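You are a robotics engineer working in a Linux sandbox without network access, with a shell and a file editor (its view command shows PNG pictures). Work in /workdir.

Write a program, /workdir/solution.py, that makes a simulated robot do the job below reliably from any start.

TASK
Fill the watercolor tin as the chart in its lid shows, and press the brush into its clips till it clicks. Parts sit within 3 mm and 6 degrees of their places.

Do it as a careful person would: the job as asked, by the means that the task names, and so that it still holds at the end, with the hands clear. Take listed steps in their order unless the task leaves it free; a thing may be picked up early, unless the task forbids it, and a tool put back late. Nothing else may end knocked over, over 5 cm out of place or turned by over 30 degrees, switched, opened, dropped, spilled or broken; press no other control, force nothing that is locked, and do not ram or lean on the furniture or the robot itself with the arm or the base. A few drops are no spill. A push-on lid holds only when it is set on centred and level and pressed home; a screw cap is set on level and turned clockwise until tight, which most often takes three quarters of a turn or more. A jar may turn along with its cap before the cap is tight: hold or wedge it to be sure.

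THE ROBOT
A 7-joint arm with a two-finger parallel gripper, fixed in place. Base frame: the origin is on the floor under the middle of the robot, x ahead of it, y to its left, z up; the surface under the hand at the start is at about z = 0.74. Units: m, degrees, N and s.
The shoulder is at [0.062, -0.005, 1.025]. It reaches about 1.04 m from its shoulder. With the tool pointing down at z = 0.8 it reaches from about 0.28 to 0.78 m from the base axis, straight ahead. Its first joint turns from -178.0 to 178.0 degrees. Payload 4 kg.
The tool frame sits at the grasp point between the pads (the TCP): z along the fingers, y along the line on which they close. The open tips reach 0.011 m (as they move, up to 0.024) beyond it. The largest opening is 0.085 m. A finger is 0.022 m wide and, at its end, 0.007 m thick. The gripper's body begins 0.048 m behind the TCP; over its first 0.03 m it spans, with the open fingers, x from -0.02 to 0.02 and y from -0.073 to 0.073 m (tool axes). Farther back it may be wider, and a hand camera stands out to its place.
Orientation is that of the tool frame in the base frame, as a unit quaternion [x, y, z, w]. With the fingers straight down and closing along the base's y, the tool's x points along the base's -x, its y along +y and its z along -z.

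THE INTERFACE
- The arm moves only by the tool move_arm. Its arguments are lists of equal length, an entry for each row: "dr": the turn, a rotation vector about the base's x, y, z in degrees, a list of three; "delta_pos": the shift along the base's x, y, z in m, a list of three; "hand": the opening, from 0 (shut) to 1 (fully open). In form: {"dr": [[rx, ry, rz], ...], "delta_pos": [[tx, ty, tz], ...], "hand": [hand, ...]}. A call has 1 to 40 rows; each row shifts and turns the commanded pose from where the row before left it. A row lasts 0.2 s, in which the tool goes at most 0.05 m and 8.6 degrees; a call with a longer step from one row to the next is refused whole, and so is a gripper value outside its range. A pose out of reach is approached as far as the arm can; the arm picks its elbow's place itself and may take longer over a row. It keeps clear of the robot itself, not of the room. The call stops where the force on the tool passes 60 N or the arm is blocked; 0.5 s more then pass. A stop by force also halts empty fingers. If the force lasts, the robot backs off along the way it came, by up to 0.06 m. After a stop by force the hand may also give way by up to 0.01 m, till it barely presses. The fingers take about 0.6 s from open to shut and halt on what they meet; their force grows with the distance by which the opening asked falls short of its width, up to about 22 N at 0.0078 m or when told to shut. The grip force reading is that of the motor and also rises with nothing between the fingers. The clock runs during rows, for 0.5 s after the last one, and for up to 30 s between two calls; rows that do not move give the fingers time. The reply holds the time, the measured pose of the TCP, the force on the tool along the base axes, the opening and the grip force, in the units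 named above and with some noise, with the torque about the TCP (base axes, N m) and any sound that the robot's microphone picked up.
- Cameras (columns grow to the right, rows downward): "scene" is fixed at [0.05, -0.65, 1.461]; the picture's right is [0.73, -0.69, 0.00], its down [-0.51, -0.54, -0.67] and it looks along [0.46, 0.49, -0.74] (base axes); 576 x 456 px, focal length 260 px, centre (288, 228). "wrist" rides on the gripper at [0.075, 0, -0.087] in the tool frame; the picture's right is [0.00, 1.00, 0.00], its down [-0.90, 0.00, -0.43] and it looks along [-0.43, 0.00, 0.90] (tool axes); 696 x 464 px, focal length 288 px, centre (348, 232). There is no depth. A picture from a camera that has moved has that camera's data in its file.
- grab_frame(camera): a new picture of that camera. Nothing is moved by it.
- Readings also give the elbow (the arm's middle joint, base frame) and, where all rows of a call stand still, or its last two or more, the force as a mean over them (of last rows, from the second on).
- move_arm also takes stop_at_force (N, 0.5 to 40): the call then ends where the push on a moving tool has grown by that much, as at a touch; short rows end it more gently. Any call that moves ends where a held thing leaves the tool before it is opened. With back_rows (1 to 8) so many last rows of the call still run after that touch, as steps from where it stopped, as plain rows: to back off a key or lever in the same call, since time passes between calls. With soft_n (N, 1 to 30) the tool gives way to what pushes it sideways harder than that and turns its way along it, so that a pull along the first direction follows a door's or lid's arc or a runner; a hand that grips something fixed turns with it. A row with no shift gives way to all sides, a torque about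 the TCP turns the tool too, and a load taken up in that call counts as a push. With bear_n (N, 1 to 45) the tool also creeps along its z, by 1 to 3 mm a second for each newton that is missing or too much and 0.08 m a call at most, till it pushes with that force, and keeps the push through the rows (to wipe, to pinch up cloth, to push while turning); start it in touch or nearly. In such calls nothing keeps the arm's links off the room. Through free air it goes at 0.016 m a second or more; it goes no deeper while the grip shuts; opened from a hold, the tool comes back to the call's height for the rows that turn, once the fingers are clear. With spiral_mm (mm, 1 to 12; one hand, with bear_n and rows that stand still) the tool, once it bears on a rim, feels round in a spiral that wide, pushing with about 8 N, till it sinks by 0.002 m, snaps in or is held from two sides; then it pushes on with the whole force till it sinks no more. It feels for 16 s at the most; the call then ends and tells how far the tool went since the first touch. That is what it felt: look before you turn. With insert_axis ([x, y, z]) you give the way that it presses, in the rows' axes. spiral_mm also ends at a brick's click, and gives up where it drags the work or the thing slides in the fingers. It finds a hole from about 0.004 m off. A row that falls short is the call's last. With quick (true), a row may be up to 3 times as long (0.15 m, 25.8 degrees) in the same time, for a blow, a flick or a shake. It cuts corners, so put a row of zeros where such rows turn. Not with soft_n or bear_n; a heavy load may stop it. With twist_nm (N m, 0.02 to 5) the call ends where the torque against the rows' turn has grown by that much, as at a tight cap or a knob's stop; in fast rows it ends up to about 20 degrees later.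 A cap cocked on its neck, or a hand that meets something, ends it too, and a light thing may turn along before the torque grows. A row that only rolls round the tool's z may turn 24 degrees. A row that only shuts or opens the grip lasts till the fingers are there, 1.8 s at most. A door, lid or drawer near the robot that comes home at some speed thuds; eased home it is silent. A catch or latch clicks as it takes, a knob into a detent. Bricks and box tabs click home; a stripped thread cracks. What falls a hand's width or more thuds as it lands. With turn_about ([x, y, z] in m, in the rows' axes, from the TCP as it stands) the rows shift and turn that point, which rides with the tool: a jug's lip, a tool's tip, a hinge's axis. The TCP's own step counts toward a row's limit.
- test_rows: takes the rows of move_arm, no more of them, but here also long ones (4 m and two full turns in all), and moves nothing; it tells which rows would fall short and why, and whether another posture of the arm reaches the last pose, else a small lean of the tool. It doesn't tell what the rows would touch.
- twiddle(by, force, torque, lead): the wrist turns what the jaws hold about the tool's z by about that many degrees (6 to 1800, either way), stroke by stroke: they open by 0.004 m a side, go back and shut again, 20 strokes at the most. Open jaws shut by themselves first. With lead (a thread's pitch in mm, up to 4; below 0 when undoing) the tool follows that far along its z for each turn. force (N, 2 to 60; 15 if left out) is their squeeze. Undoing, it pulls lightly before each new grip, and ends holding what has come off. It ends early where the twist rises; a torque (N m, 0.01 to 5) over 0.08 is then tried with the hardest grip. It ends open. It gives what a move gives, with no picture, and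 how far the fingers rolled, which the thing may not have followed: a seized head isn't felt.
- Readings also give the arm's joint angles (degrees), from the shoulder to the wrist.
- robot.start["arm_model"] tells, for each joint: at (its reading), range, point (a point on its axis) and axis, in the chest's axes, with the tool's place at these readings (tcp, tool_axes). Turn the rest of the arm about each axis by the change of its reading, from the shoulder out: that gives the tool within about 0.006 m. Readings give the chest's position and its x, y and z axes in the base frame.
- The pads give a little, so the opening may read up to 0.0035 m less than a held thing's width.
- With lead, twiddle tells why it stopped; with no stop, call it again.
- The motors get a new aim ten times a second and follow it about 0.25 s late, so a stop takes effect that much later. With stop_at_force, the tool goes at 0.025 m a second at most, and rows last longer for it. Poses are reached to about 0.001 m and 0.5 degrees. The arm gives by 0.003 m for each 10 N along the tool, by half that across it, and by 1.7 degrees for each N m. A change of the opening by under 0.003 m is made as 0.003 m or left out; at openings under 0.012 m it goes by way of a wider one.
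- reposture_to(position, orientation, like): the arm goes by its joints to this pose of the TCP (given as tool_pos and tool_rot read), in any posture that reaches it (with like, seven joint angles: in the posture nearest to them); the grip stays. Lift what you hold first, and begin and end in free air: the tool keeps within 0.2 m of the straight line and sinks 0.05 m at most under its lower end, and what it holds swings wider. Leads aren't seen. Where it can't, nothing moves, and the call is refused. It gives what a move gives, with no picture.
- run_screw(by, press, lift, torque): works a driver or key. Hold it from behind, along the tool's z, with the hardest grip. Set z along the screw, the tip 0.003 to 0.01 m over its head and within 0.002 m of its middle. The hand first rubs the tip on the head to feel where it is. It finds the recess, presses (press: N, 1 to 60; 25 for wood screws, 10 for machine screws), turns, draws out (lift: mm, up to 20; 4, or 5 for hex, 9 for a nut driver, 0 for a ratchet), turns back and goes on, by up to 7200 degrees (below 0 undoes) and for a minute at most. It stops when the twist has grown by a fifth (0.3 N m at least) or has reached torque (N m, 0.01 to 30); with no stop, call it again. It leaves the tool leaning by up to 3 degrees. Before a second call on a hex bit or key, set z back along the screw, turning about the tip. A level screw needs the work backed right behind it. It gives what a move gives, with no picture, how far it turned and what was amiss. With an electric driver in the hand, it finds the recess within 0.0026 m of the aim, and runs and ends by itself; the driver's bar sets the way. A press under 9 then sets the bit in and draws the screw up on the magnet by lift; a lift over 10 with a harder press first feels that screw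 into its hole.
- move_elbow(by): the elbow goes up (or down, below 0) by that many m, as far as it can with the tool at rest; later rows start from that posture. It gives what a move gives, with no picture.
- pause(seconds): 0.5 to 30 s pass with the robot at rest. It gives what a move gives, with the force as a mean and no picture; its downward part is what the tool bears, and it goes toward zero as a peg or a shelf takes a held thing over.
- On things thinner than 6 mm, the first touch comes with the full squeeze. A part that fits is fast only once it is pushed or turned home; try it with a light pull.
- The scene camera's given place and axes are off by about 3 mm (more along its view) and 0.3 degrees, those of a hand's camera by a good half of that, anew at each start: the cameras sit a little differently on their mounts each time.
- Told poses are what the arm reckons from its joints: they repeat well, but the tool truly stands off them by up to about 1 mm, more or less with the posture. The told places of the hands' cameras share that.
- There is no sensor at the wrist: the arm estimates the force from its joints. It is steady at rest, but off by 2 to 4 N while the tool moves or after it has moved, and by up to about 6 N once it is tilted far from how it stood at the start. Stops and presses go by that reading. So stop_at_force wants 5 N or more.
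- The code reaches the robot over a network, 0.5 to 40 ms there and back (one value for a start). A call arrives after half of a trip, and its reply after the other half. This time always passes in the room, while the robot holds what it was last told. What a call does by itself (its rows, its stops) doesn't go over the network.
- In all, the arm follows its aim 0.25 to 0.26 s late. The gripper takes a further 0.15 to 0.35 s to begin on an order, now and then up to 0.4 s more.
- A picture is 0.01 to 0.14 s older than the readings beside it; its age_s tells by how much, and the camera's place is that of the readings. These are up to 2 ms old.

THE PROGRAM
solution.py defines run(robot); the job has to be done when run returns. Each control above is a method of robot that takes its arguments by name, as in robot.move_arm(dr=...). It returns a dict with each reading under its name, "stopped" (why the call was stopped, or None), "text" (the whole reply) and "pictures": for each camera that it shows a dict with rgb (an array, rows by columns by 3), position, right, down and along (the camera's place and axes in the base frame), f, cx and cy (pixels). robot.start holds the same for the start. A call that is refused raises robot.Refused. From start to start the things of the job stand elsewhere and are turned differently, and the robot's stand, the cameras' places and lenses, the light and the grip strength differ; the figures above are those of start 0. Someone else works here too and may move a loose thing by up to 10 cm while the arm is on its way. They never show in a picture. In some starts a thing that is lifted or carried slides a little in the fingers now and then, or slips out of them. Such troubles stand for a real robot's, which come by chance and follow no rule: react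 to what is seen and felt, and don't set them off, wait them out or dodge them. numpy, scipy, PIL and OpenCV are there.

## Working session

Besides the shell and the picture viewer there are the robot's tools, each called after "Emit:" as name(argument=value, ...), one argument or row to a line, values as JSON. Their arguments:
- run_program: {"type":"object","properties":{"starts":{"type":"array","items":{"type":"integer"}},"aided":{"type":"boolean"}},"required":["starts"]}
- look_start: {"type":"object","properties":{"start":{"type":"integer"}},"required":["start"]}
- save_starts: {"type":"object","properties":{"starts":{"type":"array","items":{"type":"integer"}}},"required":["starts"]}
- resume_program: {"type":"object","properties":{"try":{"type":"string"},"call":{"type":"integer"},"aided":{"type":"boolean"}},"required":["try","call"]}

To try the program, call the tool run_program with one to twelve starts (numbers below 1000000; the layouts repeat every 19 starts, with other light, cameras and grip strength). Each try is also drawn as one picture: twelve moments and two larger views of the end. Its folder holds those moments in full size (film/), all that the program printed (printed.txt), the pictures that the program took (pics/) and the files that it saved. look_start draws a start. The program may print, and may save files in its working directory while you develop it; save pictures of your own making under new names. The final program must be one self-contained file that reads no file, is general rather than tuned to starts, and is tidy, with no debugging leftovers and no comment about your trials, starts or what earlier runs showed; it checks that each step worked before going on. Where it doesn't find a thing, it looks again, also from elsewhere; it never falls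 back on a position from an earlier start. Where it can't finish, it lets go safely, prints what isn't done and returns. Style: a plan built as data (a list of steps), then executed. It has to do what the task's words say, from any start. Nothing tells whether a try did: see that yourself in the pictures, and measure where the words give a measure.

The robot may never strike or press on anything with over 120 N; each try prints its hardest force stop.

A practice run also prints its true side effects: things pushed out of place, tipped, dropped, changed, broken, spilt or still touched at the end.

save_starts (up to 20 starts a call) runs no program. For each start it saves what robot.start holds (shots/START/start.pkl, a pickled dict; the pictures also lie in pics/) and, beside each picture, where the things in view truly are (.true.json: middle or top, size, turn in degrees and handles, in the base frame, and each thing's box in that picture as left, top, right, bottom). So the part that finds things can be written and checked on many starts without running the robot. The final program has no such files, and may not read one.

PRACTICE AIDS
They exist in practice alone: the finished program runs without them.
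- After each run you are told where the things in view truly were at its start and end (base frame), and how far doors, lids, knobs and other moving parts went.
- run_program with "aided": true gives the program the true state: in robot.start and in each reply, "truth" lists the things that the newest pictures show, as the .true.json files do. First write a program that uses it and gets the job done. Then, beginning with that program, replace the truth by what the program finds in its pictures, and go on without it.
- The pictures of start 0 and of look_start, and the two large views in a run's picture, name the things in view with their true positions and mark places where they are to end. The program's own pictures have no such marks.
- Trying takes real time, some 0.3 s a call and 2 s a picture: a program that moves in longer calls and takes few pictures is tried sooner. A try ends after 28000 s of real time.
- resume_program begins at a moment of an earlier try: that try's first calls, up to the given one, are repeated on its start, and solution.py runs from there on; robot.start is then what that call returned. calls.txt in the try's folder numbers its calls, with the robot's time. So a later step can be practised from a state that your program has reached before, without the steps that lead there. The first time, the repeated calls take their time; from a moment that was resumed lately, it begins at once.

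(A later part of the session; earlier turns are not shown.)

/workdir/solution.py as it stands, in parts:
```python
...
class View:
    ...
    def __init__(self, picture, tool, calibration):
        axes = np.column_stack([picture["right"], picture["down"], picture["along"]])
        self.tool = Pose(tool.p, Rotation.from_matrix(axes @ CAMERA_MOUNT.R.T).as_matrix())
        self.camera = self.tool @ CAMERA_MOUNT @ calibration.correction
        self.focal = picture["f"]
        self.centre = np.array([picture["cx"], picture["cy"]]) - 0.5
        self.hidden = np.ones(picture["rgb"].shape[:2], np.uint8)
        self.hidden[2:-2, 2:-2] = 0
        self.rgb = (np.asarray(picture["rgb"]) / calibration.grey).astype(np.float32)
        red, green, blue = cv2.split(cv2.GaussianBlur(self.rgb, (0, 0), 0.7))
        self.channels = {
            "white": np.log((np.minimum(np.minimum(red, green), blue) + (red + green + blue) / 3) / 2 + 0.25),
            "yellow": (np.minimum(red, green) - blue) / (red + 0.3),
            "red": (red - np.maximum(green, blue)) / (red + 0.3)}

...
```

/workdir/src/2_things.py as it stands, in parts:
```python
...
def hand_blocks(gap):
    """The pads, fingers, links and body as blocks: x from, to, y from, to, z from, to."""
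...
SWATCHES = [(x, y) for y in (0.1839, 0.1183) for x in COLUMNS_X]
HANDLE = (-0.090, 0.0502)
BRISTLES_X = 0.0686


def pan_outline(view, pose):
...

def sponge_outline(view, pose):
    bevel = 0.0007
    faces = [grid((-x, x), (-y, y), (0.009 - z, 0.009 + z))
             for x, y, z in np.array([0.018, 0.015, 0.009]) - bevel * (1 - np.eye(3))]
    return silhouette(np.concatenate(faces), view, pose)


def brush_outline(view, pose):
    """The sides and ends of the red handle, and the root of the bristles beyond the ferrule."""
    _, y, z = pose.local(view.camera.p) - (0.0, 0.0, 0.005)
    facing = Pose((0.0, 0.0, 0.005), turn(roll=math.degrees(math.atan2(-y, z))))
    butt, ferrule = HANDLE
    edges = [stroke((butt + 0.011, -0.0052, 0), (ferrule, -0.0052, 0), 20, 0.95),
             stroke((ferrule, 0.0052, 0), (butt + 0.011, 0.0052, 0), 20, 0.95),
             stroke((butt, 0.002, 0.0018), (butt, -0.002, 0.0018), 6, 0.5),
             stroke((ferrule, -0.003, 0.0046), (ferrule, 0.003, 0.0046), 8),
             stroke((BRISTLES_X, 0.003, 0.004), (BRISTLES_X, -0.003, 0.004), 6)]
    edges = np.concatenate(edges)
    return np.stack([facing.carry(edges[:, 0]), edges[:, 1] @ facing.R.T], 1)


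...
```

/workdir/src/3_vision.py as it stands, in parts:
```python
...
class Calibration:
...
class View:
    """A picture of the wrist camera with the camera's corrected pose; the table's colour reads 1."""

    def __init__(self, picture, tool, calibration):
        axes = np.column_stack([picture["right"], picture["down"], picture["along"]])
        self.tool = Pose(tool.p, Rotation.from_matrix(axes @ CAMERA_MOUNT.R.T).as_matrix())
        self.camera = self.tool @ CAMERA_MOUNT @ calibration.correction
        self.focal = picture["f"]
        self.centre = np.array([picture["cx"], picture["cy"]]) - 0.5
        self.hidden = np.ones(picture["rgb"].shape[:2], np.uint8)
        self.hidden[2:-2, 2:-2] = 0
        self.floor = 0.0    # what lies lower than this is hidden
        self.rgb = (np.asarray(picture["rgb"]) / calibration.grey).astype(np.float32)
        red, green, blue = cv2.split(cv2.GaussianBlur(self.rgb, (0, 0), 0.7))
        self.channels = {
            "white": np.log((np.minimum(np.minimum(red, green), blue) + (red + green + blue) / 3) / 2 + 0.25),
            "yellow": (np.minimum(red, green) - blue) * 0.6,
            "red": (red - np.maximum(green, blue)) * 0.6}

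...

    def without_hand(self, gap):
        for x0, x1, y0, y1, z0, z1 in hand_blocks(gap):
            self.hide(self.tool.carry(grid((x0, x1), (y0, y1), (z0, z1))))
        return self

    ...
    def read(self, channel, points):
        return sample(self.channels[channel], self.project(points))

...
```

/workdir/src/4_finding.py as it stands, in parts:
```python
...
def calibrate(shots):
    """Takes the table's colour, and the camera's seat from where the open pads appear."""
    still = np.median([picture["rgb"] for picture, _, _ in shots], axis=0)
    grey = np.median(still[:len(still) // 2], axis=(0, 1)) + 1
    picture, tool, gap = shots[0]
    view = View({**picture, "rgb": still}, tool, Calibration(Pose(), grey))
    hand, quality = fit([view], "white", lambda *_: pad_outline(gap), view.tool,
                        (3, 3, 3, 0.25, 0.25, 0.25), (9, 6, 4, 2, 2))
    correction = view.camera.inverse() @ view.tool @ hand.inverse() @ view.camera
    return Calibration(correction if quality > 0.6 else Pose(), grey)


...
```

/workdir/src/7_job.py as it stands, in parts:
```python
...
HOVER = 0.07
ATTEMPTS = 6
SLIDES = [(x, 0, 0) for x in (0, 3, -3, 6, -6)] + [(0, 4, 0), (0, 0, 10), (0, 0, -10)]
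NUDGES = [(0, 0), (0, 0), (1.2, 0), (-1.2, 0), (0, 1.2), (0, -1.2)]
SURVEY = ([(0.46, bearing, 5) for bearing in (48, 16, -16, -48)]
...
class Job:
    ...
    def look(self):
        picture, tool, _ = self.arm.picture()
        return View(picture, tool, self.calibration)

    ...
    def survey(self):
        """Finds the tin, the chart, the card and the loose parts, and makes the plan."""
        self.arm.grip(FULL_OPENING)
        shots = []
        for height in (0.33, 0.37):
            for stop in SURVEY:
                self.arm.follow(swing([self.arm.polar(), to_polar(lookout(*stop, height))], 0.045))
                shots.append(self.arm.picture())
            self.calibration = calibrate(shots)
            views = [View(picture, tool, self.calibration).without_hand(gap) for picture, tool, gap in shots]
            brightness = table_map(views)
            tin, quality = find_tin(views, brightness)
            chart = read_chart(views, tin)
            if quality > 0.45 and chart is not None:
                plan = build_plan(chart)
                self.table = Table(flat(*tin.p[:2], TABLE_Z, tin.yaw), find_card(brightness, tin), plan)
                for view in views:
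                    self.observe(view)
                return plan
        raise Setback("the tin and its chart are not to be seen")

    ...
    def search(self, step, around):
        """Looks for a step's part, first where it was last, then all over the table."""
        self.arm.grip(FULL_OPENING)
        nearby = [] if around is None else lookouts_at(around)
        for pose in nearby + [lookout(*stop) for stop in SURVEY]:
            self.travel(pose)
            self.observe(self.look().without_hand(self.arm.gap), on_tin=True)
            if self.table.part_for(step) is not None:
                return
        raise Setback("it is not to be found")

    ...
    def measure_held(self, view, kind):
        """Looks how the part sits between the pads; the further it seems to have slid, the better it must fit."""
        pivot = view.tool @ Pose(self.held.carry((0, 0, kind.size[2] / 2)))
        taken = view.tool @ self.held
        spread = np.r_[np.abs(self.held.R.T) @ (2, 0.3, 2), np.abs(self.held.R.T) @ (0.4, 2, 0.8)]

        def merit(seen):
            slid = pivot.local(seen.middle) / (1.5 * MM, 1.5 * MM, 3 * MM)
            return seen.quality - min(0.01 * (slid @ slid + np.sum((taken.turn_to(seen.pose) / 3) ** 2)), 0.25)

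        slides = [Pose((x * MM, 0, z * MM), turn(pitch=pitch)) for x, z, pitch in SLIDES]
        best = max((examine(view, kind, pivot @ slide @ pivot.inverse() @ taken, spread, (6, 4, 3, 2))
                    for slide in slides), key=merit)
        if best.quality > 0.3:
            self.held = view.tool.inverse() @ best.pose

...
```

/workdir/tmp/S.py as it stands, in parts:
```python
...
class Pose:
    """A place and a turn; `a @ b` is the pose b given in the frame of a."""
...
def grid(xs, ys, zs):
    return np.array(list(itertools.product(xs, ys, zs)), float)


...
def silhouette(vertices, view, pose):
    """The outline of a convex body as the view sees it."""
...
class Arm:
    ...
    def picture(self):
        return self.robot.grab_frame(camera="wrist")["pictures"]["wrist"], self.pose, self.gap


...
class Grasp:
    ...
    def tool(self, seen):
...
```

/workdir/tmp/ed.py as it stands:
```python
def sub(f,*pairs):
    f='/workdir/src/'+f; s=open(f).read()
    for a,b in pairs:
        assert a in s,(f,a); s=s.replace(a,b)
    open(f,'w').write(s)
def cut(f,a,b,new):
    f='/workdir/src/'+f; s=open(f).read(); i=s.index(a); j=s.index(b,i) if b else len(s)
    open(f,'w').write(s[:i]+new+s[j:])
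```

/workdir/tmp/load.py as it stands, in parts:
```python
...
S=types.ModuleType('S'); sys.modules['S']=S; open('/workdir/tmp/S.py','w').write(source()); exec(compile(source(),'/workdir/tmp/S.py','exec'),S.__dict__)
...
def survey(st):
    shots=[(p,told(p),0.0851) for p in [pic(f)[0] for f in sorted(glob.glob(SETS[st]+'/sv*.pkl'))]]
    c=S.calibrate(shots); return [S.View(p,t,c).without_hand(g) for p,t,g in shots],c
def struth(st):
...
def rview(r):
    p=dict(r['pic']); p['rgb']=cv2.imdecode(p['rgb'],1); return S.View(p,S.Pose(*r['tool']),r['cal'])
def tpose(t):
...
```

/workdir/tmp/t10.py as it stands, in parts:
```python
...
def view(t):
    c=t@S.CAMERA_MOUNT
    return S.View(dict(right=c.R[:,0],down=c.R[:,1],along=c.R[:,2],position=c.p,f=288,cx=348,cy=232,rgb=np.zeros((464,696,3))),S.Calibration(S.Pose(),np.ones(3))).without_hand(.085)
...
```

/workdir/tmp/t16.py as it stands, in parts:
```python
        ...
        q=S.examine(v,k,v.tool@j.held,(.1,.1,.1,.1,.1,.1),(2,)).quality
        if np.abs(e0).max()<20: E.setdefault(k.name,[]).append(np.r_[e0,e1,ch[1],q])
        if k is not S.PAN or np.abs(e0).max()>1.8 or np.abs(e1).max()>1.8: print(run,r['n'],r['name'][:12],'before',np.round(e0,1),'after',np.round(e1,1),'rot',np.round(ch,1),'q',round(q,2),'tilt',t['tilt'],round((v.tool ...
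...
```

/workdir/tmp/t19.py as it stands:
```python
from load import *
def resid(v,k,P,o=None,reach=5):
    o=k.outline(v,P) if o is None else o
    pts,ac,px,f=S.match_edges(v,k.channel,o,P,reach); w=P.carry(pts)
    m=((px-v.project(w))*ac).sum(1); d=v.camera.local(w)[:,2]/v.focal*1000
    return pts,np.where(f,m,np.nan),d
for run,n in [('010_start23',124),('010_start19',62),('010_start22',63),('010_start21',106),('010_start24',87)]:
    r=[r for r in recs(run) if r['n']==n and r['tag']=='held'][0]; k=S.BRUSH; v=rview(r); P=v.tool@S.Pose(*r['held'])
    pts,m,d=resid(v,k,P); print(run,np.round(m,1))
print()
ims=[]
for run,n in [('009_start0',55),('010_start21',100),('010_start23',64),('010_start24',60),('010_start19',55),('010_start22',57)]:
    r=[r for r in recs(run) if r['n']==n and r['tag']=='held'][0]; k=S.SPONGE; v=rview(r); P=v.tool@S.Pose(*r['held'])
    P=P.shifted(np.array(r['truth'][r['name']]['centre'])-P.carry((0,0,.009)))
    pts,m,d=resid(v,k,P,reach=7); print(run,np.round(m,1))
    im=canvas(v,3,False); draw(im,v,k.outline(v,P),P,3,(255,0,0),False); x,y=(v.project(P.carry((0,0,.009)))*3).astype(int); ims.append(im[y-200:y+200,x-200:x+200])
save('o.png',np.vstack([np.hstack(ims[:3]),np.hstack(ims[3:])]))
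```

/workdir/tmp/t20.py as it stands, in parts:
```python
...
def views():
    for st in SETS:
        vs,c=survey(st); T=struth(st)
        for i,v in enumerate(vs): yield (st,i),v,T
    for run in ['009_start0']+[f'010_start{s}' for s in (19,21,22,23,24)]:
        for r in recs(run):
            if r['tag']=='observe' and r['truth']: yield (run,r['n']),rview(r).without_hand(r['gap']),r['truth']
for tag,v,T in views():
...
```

```bash
cd /workdir/tmp && python3 - <<'E'
from ed import *
import re
sub('3_vision.py',('''            "yellow": (np.minimum(red, green) - blue) * 0.6,
            "red": (red - np.maximum(green, blue)) * 0.6}''','''            "yellow": (np.minimum(red, green) - blue) / (red + 0.3),
            "red": (red - np.maximum(green, blue)) / (red + 0.3)}'''),
('def __init__(self, picture, tool, calibration):\n','def __init__(self, picture, tool, gap, calibration):\n        self.gap = gap\n'),
('''    def without_hand(self, gap):
        for x0, x1, y0, y1, z0, z1 in hand_blocks(gap):''','''    def without_hand(self):
        for x0, x1, y0, y1, z0, z1 in hand_blocks(self.gap):'''))
sub('4_finding.py',('tool, Calibration(Pose(), grey))','tool, gap, Calibration(Pose(), grey))'))
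sub('7_job.py',('''        picture, tool, _ = self.arm.picture()
        return View(picture, tool, self.calibration)''','''        return View(*self.arm.picture(), self.calibration)'''),('without_hand(self.arm.gap)','without_hand()'),
('[View(picture, tool, self.calibration).without_hand(gap) for picture, tool, gap in shots]','[View(*shot, self.calibration).without_hand() for shot in shots]'))
cut('2_things.py','def sponge_outline','def brush_outline','''def sponge_outline(view, pose):
    """A block with rounded edges, which the jaws squash to their gap."""
    halves = np.array([0.018, 0.015, 0.009])
    across = np.abs(view.tool.R[:, 1] @ pose.R).argmax()
    halves[across] = min(halves[across], view.gap / 2)
    layers = [grid((-x, x), (-y, y), [z]) for inset, z in SPONGE_PROFILE for x, y in [halves[:2] - inset]]
    return silhouette(np.concatenate(layers), view, pose)


''')
sub('2_things.py',('BRISTLES_X = 0.0686\n','BRISTLES_X = 0.0686\nSPONGE_PROFILE = [(0.0018, 0.0), (0.0003, 0.003), (0.0, 0.0173), (0.0007, 0.018)]\n'))
s=open('load.py').read()
s=s.replace("S.View(p,t,c).without_hand(g)","S.View(p,t,g,c).without_hand()").replace("S.View(p,S.Pose(*r['tool']),r['cal'])","S.View(p,S.Pose(*r['tool']),r['gap'],r['cal'])")
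open('load.py','w').write(s)
for f in ('t14.py','t20.py'):
    s=open(f).read().replace("without_hand(r['gap'])","without_hand()"); open(f,'w').write(s)
E
python3 -W ignore t20.py > o.txt; grep -v "  B" o.txt | cut -c1-100; grep "  B" o.txt | grep -E "d 0.2 |d 0.2[1-3]|d 0.19" | cut -c1-100; python3 t19.py | tail -22
```

```text
(0, 0) d 0.38 toward cam 0.0 top -0.27 bot nan q 0.83
(0, 1) d 0.34 toward cam -1.3 top -0.54 bot nan q 0.62
(1, 6) d 0.36 toward cam -0.4 top 0.01 bot nan q 0.84
(12, 6) d 0.34 toward cam -0.8 top -0.62 bot nan q 0.76
(12, 7) d 0.41 toward cam 0.7 top -0.32 bot -0.53 q 0.95
(16, 6) d 0.36 toward cam 0.1 top 0.15 bot nan q 0.86
(2, 7) d 0.39 toward cam -2.0 top -0.32 bot nan q 0.94
(7, 6) d 0.38 toward cam -2.1 top -0.47 bot nan q 0.93
(7, 7) d 0.37 toward cam 2.0 top -0.59 bot nan q 0.92
('009_start0', 17) d 0.24 toward cam -0.4 top -0.16 bot -0.31 q 0.85
('009_start0', 26) d 0.28 toward cam -0.9 top -0.44 bot nan q 0.64
('009_start0', 54) d 0.2 toward cam 0.0 top -0.3 bot nan q 0.69
('010_start19', 17) d 0.25 toward cam -1.1 top -0.35 bot -0.4 q 0.9
('010_start19', 45) d 0.27 toward cam -1.1 top -0.37 bot -0.33 q 0.72
('010_start19', 54) d 0.21 toward cam 0.3 top -0.48 bot nan q 0.83
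('010_start21', 47) d 0.24 toward cam 0.0 top -0.18 bot -0.57 q 0.63
('010_start21', 56) d 0.21 toward cam -0.6 top -0.67 bot nan q 0.52
('010_start21', 58) d 0.21 toward cam -0.1 top -0.51 bot nan q 0.71
('010_start21', 98) d 0.21 toward cam 0.1 top -0.35 bot nan q 0.69
('010_start21', 99) d 0.21 toward cam 0.3 top -0.41 bot nan q 0.71
('010_start22', 53) d 0.22 toward cam -0.3 top -0.04 bot nan q 0.74
('010_start22', 56) d 0.2 toward cam -0.0 top -0.19 bot nan q 0.71
('010_start23', 61) d 0.22 toward cam 1.1 top -0.5 bot nan q 0.69
('010_start23', 63) d 0.21 toward cam 0.3 top -0.41 bot nan q 0.65
('010_start23', 94) d 0.21 toward cam -0.3 top -0.44 bot nan q 0.71
('010_start24', 17) d 0.21 toward cam -0.6 top -0.21 bot nan q 0.86
('010_start24', 18) d 0.28 toward cam -0.4 top -0.43 bot nan q 0.81
('010_start24', 19) d 0.21 toward cam -0.5 top -0.19 bot nan q 0.86
('010_start24', 20) d 0.28 toward cam -0.8 top -0.32 bot nan q 0.85
('010_start24', 21) d 0.21 toward cam -0.5 top -0.16 bot nan q 0.8
('010_start24', 59) d 0.2 toward cam -0.2 top -0.51 bot nan q 0.77
('010_start24', 77) d 0.2 toward cam 0.3 top -0.35 bot nan q 0.81
('010_start24', 78) d 0.2 toward cam 0.3 top -0.41 bot nan q 0.83
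   B ('009_start0', 22) d 0.23 [-1.3  0.5] [0.25, -0.01, nan, nan] 0.91
   B ('009_start0', 36) d 0.2 [0.3 0.6] [0.28, nan, 0.04, -0.26] 0.8
   B ('009_start0', 48) d 0.21 [-0.1  1. ] [0.42, -0.0, nan, nan] 0.67
   B ('009_start0', 60) d 0.2 [-0.3 -0.2] [0.32, -1.27, -0.07, -0.15] 0.85
   B ('010_start19', 36) d 0.21 [0.1 0.7] [0.24, nan, 0.03, -0.09] 0.82
   B ('010_start19', 48) d 0.22 [0.1 0.8] [0.47, 0.0, nan, nan] 0.7
   B ('010_start19', 60) d 0.21 [-0.6 -0.4] [0.39, -1.15, -0.07, -0.01] 0.88
   B ('010_start19', 61) d 0.21 [-0.3 -0.6] [0.35, -1.06, -0.02, 0.1] 0.88
   B ('010_start21', 16) d 0.19 [-0.5  1.3] [0.33, nan, 0.12, 0.23] 0.88
   B ('010_start21', 105) d 0.2 [0.4 0. ] [0.47, -0.6, 0.01, 0.34] 0.78
   B ('010_start22', 14) d 0.2 [-0.1 -0.5] [0.44, 0.01, nan, nan] 0.69
   B ('010_start22', 20) d 0.2 [0.  0.2] [0.37, -0.84, -0.07, nan] 0.59
   B ('010_start22', 35) d 0.21 [ 0.2 -0.1] [0.64, 0.01, nan, nan] 0.66
   B ('010_start22', 62) d 0.2 [-0.5 -0.4] [0.64, -0.64, -0.02, 0.45] 0.65
   B ('010_start23', 14) d 0.19 [0.4 1.5] [0.37, 0.0, nan, nan] 0.73
   B ('010_start23', 16) d 0.2 [0.4 1.4] [0.4, 0.0, nan, nan] 0.65
   B ('010_start23', 123) d 0.2 [-0.2  0.2] [0.45, -0.22, -0.2, 0.45] 0.78
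   B ('010_start24', 14) d 0.19 [-0.1  0. ] [0.19, nan, 0.08, 0.12] 0.82
   B ('010_start24', 53) d 0.22 [ 0.8 -0.8] [0.66, 0.0, nan, nan] 0.63
   B ('010_start24', 86) d 0.2 [ 0.2 -0.5] [0.56, -0.55, -0.05, 0.1] 0.65
  1.9 -1.8 -1.9 -2.1 -2.2 -2.2 -2.2  0.7  0.3  0.1 -0.  -0.   0.   0.1  0.4 -2.   0.2  0.4  0.4  0.  -0.9]
010_start19 [ 0.8  0.8  0.9  1.   0.9  0.9  1.1  1.1  1.2  1.5  1.2 -4.   2.2  1.3  0.7  0.6  0.7  0.8  0.8 -0.4  1.2  1.   1.   0.8  1.   1.2  2.   1.8  0.1 -0.8  0.   1.5  1.5  1.3  1.1  1.1  1.2  1.2  1.1
  0.8  4.5  4.4  4.4  4.3  4.4  4.4 -0.3  0.1  0.2  0.3  0.3  0.2 -0.1 -0.6 -0.5  0.4  0.7  0.7  0.6  0.1]
010_start22 [ 1.7  1.8  1.9  1.9  1.9  1.7  1.7  1.4  1.3 -0.1 -2.  -4.6 -0.2  1.5  1.2  1.1  1.2  1.1  1.   0.4  1.6  1.8  1.3  1.1  1.4  1.6  1.6  1.3  2.2  2.7  1.8  1.1  1.3  1.5  1.4  1.4  1.3  1.3  1.3
  1.3 -0.8 -0.8 -0.8 -0.8 -0.7 -0.6 -0.1  0.1  0.2  0.2  0.2 -0.1 -0.4 -0.6 -0.4 -0.   0.7  0.9  0.5 -0.1]
010_start21 [ 1.3  1.3  1.2  1.2  1.3  1.3  1.4  1.   1.5  0.7  0.9  2.6  2.3 -1.4  1.3  1.3  1.1  1.   1.1  1.  -0.9  1.1  1.   1.1  1.3  1.4  2.4  1.7  1.4  2.1  2.4  2.1  1.6  1.7  1.8  1.8  1.8  1.6  1.5
  1.6 -1.4 -1.5 -1.5 -1.5 -1.5 -1.4  0.8  1.   1.3  1.5  1.5  1.1  0.6  0.3 -1.2 -0.9 -0.3 -0.2 -0.5 -0.4]
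010_start24 [ 1.4  1.3  1.4  1.5  1.5  1.5  1.2  1.6  2.   1.7  1.8  2.9  1.6  2.   1.   0.9  0.7  0.8  0.7  0.9  0.   1.2  1.   0.9  1.3  1.6  2.3 -3.3  4.   1.1 -0.1 -1.2  0.5  1.1  1.1  1.1  1.2  1.3  1.2
  1.1 -1.5 -1.6 -1.6 -1.5 -1.5 -1.3 -0.5  0.   0.6  0.8  0.7  0.4  0.1 -0.1 -0.1 -0.2  0.3  0.3 -0.2 -0.8]

009_start0 [ 1.7  1.   1.1  1.4  2.1  2.4  2.4  2.1  2.3  1.9  0.9  1.8  1.6  0.9 -1.2 -1.2 -1.  -1.2 -1.3 -1.3 -1.3 -1.1 -1.   1.4  0.5  0.1 -0.1  0.2  0.5  0.6  0.4  0.4  0.4 -0.2  0.   0.4  1.2  1.   0.7
  0.3  0.3 -0.  -0.9 -0.7 -0.9 -1.1 -1.2 -0.9 -0.9 -0.6 -0.4 -0.3  1.   2.2  1.7  1.7  1.6  2.9]
010_start21 [ 0.7 -0.6 -1.1 -0.6  0.2  1.1  1.3  1.5  0.7  0.2  0.4  0.8 -0.1 -1.1 -1.2 -1.1 -0.7 -0.5 -0.9 -0.8 -0.7 -0.5 -0.4  0.5  1.4  1.2  1.3  1.5  1.6  2.3  1.3  1.7  1.7  0.5  0.5  0.8  1.8  1.8  1.4
  2.   1.6  0.2  0.   0.  -0.3 -0.3 -0.2  0.4  0.1 -0.1  0.  -0.1  1.2  1.1  1.1  1.3]
010_start23 [ 0.8  0.5  0.7  0.7  0.8 -1.2  1.5  1.9  2.   1.7  1.9  1.6 -0.3 -1.5 -1.9 -2.1 -1.9 -1.8 -1.9 -2.  -2.  -1.9 -1.7 -0.9  0.4  0.3  0.8  0.7  0.9  1.3  0.7  0.7  0.2 -0.5 -0.6  0.1  0.4  1.   0.8
  1.1  1.9  2.3  1.8  1.6  1.4  1.2  1.4  1.8  2.   1.6  1.7  2.   3.1  3.1  2.3  0.9  1.1]
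010_start24 [-0.6 -0.5 -1.1 -0.8  0.3  2.7  0.8  0.3 -0.3 -0.6 -1.2 -0.4  0.9  0.5  0.5  0.6  0.6  0.6  0.7  0.7  0.7  0.6  0.7  1.3  2.1  1.7  2.   1.9  2.   2.3  1.4  1.7  2.   1.1  1.5  1.7  1.7  1.   0.6
  1.5  1.  -0.6 -0.5 -0.5 -0.9 -0.5 -0.6 -0.3 -0.3 -0.4 -0.3  0.2  1.6 -1.2 -1.  -0.6]
010_start19 [ 1.1  0.6  1.   1.8  1.9  1.7  1.6  1.9  1.9  1.3  1.   1.7  1.4  0.6  0.6  0.6  0.6  0.5  0.4  0.4  0.4  0.5  0.5  1.2  1.3  0.6  0.6  1.1  1.3  1.3  0.9  1.   0.4  0.4 -0.1  0.4  0.6 -0.2 -0.5
 -0.4 -0.7 -2.3 -2.3 -2.4 -2.4 -2.5 -2.4 -2.5 -2.4 -2.4 -2.3 -2.2 -2.1 -0.6  1.   0.6  0.6  1.1]
010_start22 [ 1.   0.  -0.2  0.3  1.1  2.   2.2  0.9  1.2  1.3  0.3  1.6 -0.7  1.8 -1.5 -1.5 -1.1 -1.2 -1.4 -1.4 -1.3 -1.2 -1.1 -0.8  2.1  0.6  1.   1.6  1.5  2.   2.4  1.6  0.5 -0.2 -0.1  1.3  2.5  2.2  1.4
  0.8  0.9  1.2 -0.  -0.1  0.  -0.3 -0.4 -0.4 -0.3 -0.3 -0.1  0.1  1.2  2.1  1.1  1.1  1.4  1.7]
```

```bash
cd /workdir/tmp && python3 - <<'E'
from ed import *
sub('2_things.py',('SPONGE_PROFILE = [(0.0018, 0.0), (0.0003, 0.003), (0.0, 0.0173), (0.0007, 0.018)]','SPONGE_PROFILE = [(0.0014, 0.0), (0.0, 0.0025), (0.0, 0.018)]'),
('view.gap / 2)','view.gap / 2 - 0.0005)'),('0.0052','0.0048'),('HANDLE = (-0.090,','HANDLE = (-0.0905,'))
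sub('7_job.py',('@ (2, 0.3, 2), np.abs(self.held.R.T) @ (0.4, 2, 0.8)]','@ (SP[0], 0.3, SP[1]), np.abs(self.held.R.T) @ (0.4, SP[2], 0.8)]'),('ATTEMPTS = 6\n','ATTEMPTS = 6\nSP=eval(__import__("os").environ.get("SP","(2,2,2)"))\n'))
s=open('t16.py').read().replace("if np.abs(e0).max()<20:","if np.abs(e0).max()<20 and not (k is not S.PAN and e0[2]>2):"); open('t16.py','w').write(s)
E
for sp in "(2,2,2)" "(.6,1.2,1)" "(.3,.8,.7)" "(.2,.8,.4)"; do echo $sp; SP=$sp python3 t16.py all '009*' '010*' | tail -4 | cut -c1-160; done
```

```text
(2,2,2)
pan 86 mean [ 0.19  0.05 -1.4   0.09  0.04 -0.98 -0.65  0.95] std [0.52 0.36 0.95 0.49 0.36 0.44 0.92 0.09] minq 0.6625
sponge 11 mean [-0.72  0.06 -0.93 -0.57  0.06  0.43  1.61  0.86] std [0.7  0.24 0.95 0.65 0.26 0.71 1.27 0.07] minq 0.72
cup 6 mean [ 0.16 -0.19 -0.24 -0.23 -0.17 -0.08 -1.36  0.73] std [0.52 0.35 0.65 0.44 0.35 0.65 0.41 0.03] minq 0.6875
brush 6 mean [-0.37 -0.02 -0.55  0.15  0.   -0.51 -0.05  0.86] std [1.22 0.33 0.39 0.32 0.29 0.6  0.73 0.04] minq 0.7666666666666667
(.6,1.2,1)
pan 86 mean [ 0.19  0.05 -1.4   0.08  0.04 -1.   -0.62  0.95] std [0.52 0.36 0.95 0.52 0.36 0.53 0.49 0.09] minq 0.6125
sponge 11 mean [-0.72  0.06 -0.93 -0.54  0.06  0.3   2.    0.85] std [0.7  0.24 0.95 0.55 0.25 0.96 3.4  0.08] minq 0.68
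cup 6 mean [ 0.16 -0.19 -0.24  0.07 -0.18 -0.39 -0.76  0.7 ] std [0.52 0.35 0.65 0.54 0.35 0.64 0.24 0.06] minq 0.6125
brush 6 mean [-0.37 -0.02 -0.55  0.15 -0.   -0.54 -0.02  0.86] std [1.22 0.33 0.39 0.3  0.29 0.68 0.65 0.04] minq 0.7833333333333333
(.3,.8,.7)
pan 86 mean [ 0.19  0.05 -1.4   0.13  0.04 -0.98 -0.35  0.94] std [0.52 0.36 0.95 0.48 0.36 0.57 0.37 0.09] minq 0.6125
sponge 11 mean [-0.72  0.06 -0.93 -0.81  0.08  0.74  1.81  0.84] std [0.7  0.24 0.95 0.72 0.26 0.87 3.56 0.08] minq 0.7
cup 6 mean [ 0.16 -0.19 -0.24  0.15 -0.18 -0.44 -0.5   0.69] std [0.52 0.35 0.65 0.54 0.35 0.68 0.26 0.07] minq 0.5875
brush 6 mean [-0.37 -0.02 -0.55  0.15 -0.   -0.56  0.01  0.86] std [1.22 0.33 0.39 0.3  0.29 0.7  0.62 0.04] minq 0.7833333333333333
(.2,.8,.4)
pan 86 mean [ 0.19  0.05 -1.4   0.21  0.04 -1.07 -0.17  0.94] std [0.52 0.36 0.95 0.49 0.36 0.48 0.18 0.1 ] minq 0.6
sponge 11 mean [-0.72  0.06 -0.93 -0.92  0.09  1.07  0.07  0.81] std [0.7  0.24 0.95 0.69 0.23 0.65 0.11 0.1 ] minq 0.7
cup 6 mean [ 0.16 -0.19 -0.24  0.19 -0.18 -0.45 -0.26  0.69] std [0.52 0.35 0.65 0.51 0.35 0.63 0.17 0.08] minq 0.575
brush 6 mean [-0.37 -0.02 -0.55  0.14 -0.   -0.56  0.    0.85] std [1.22 0.33 0.39 0.28 0.29 0.96 0.41 0.03] minq 0.7833333333333333
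```

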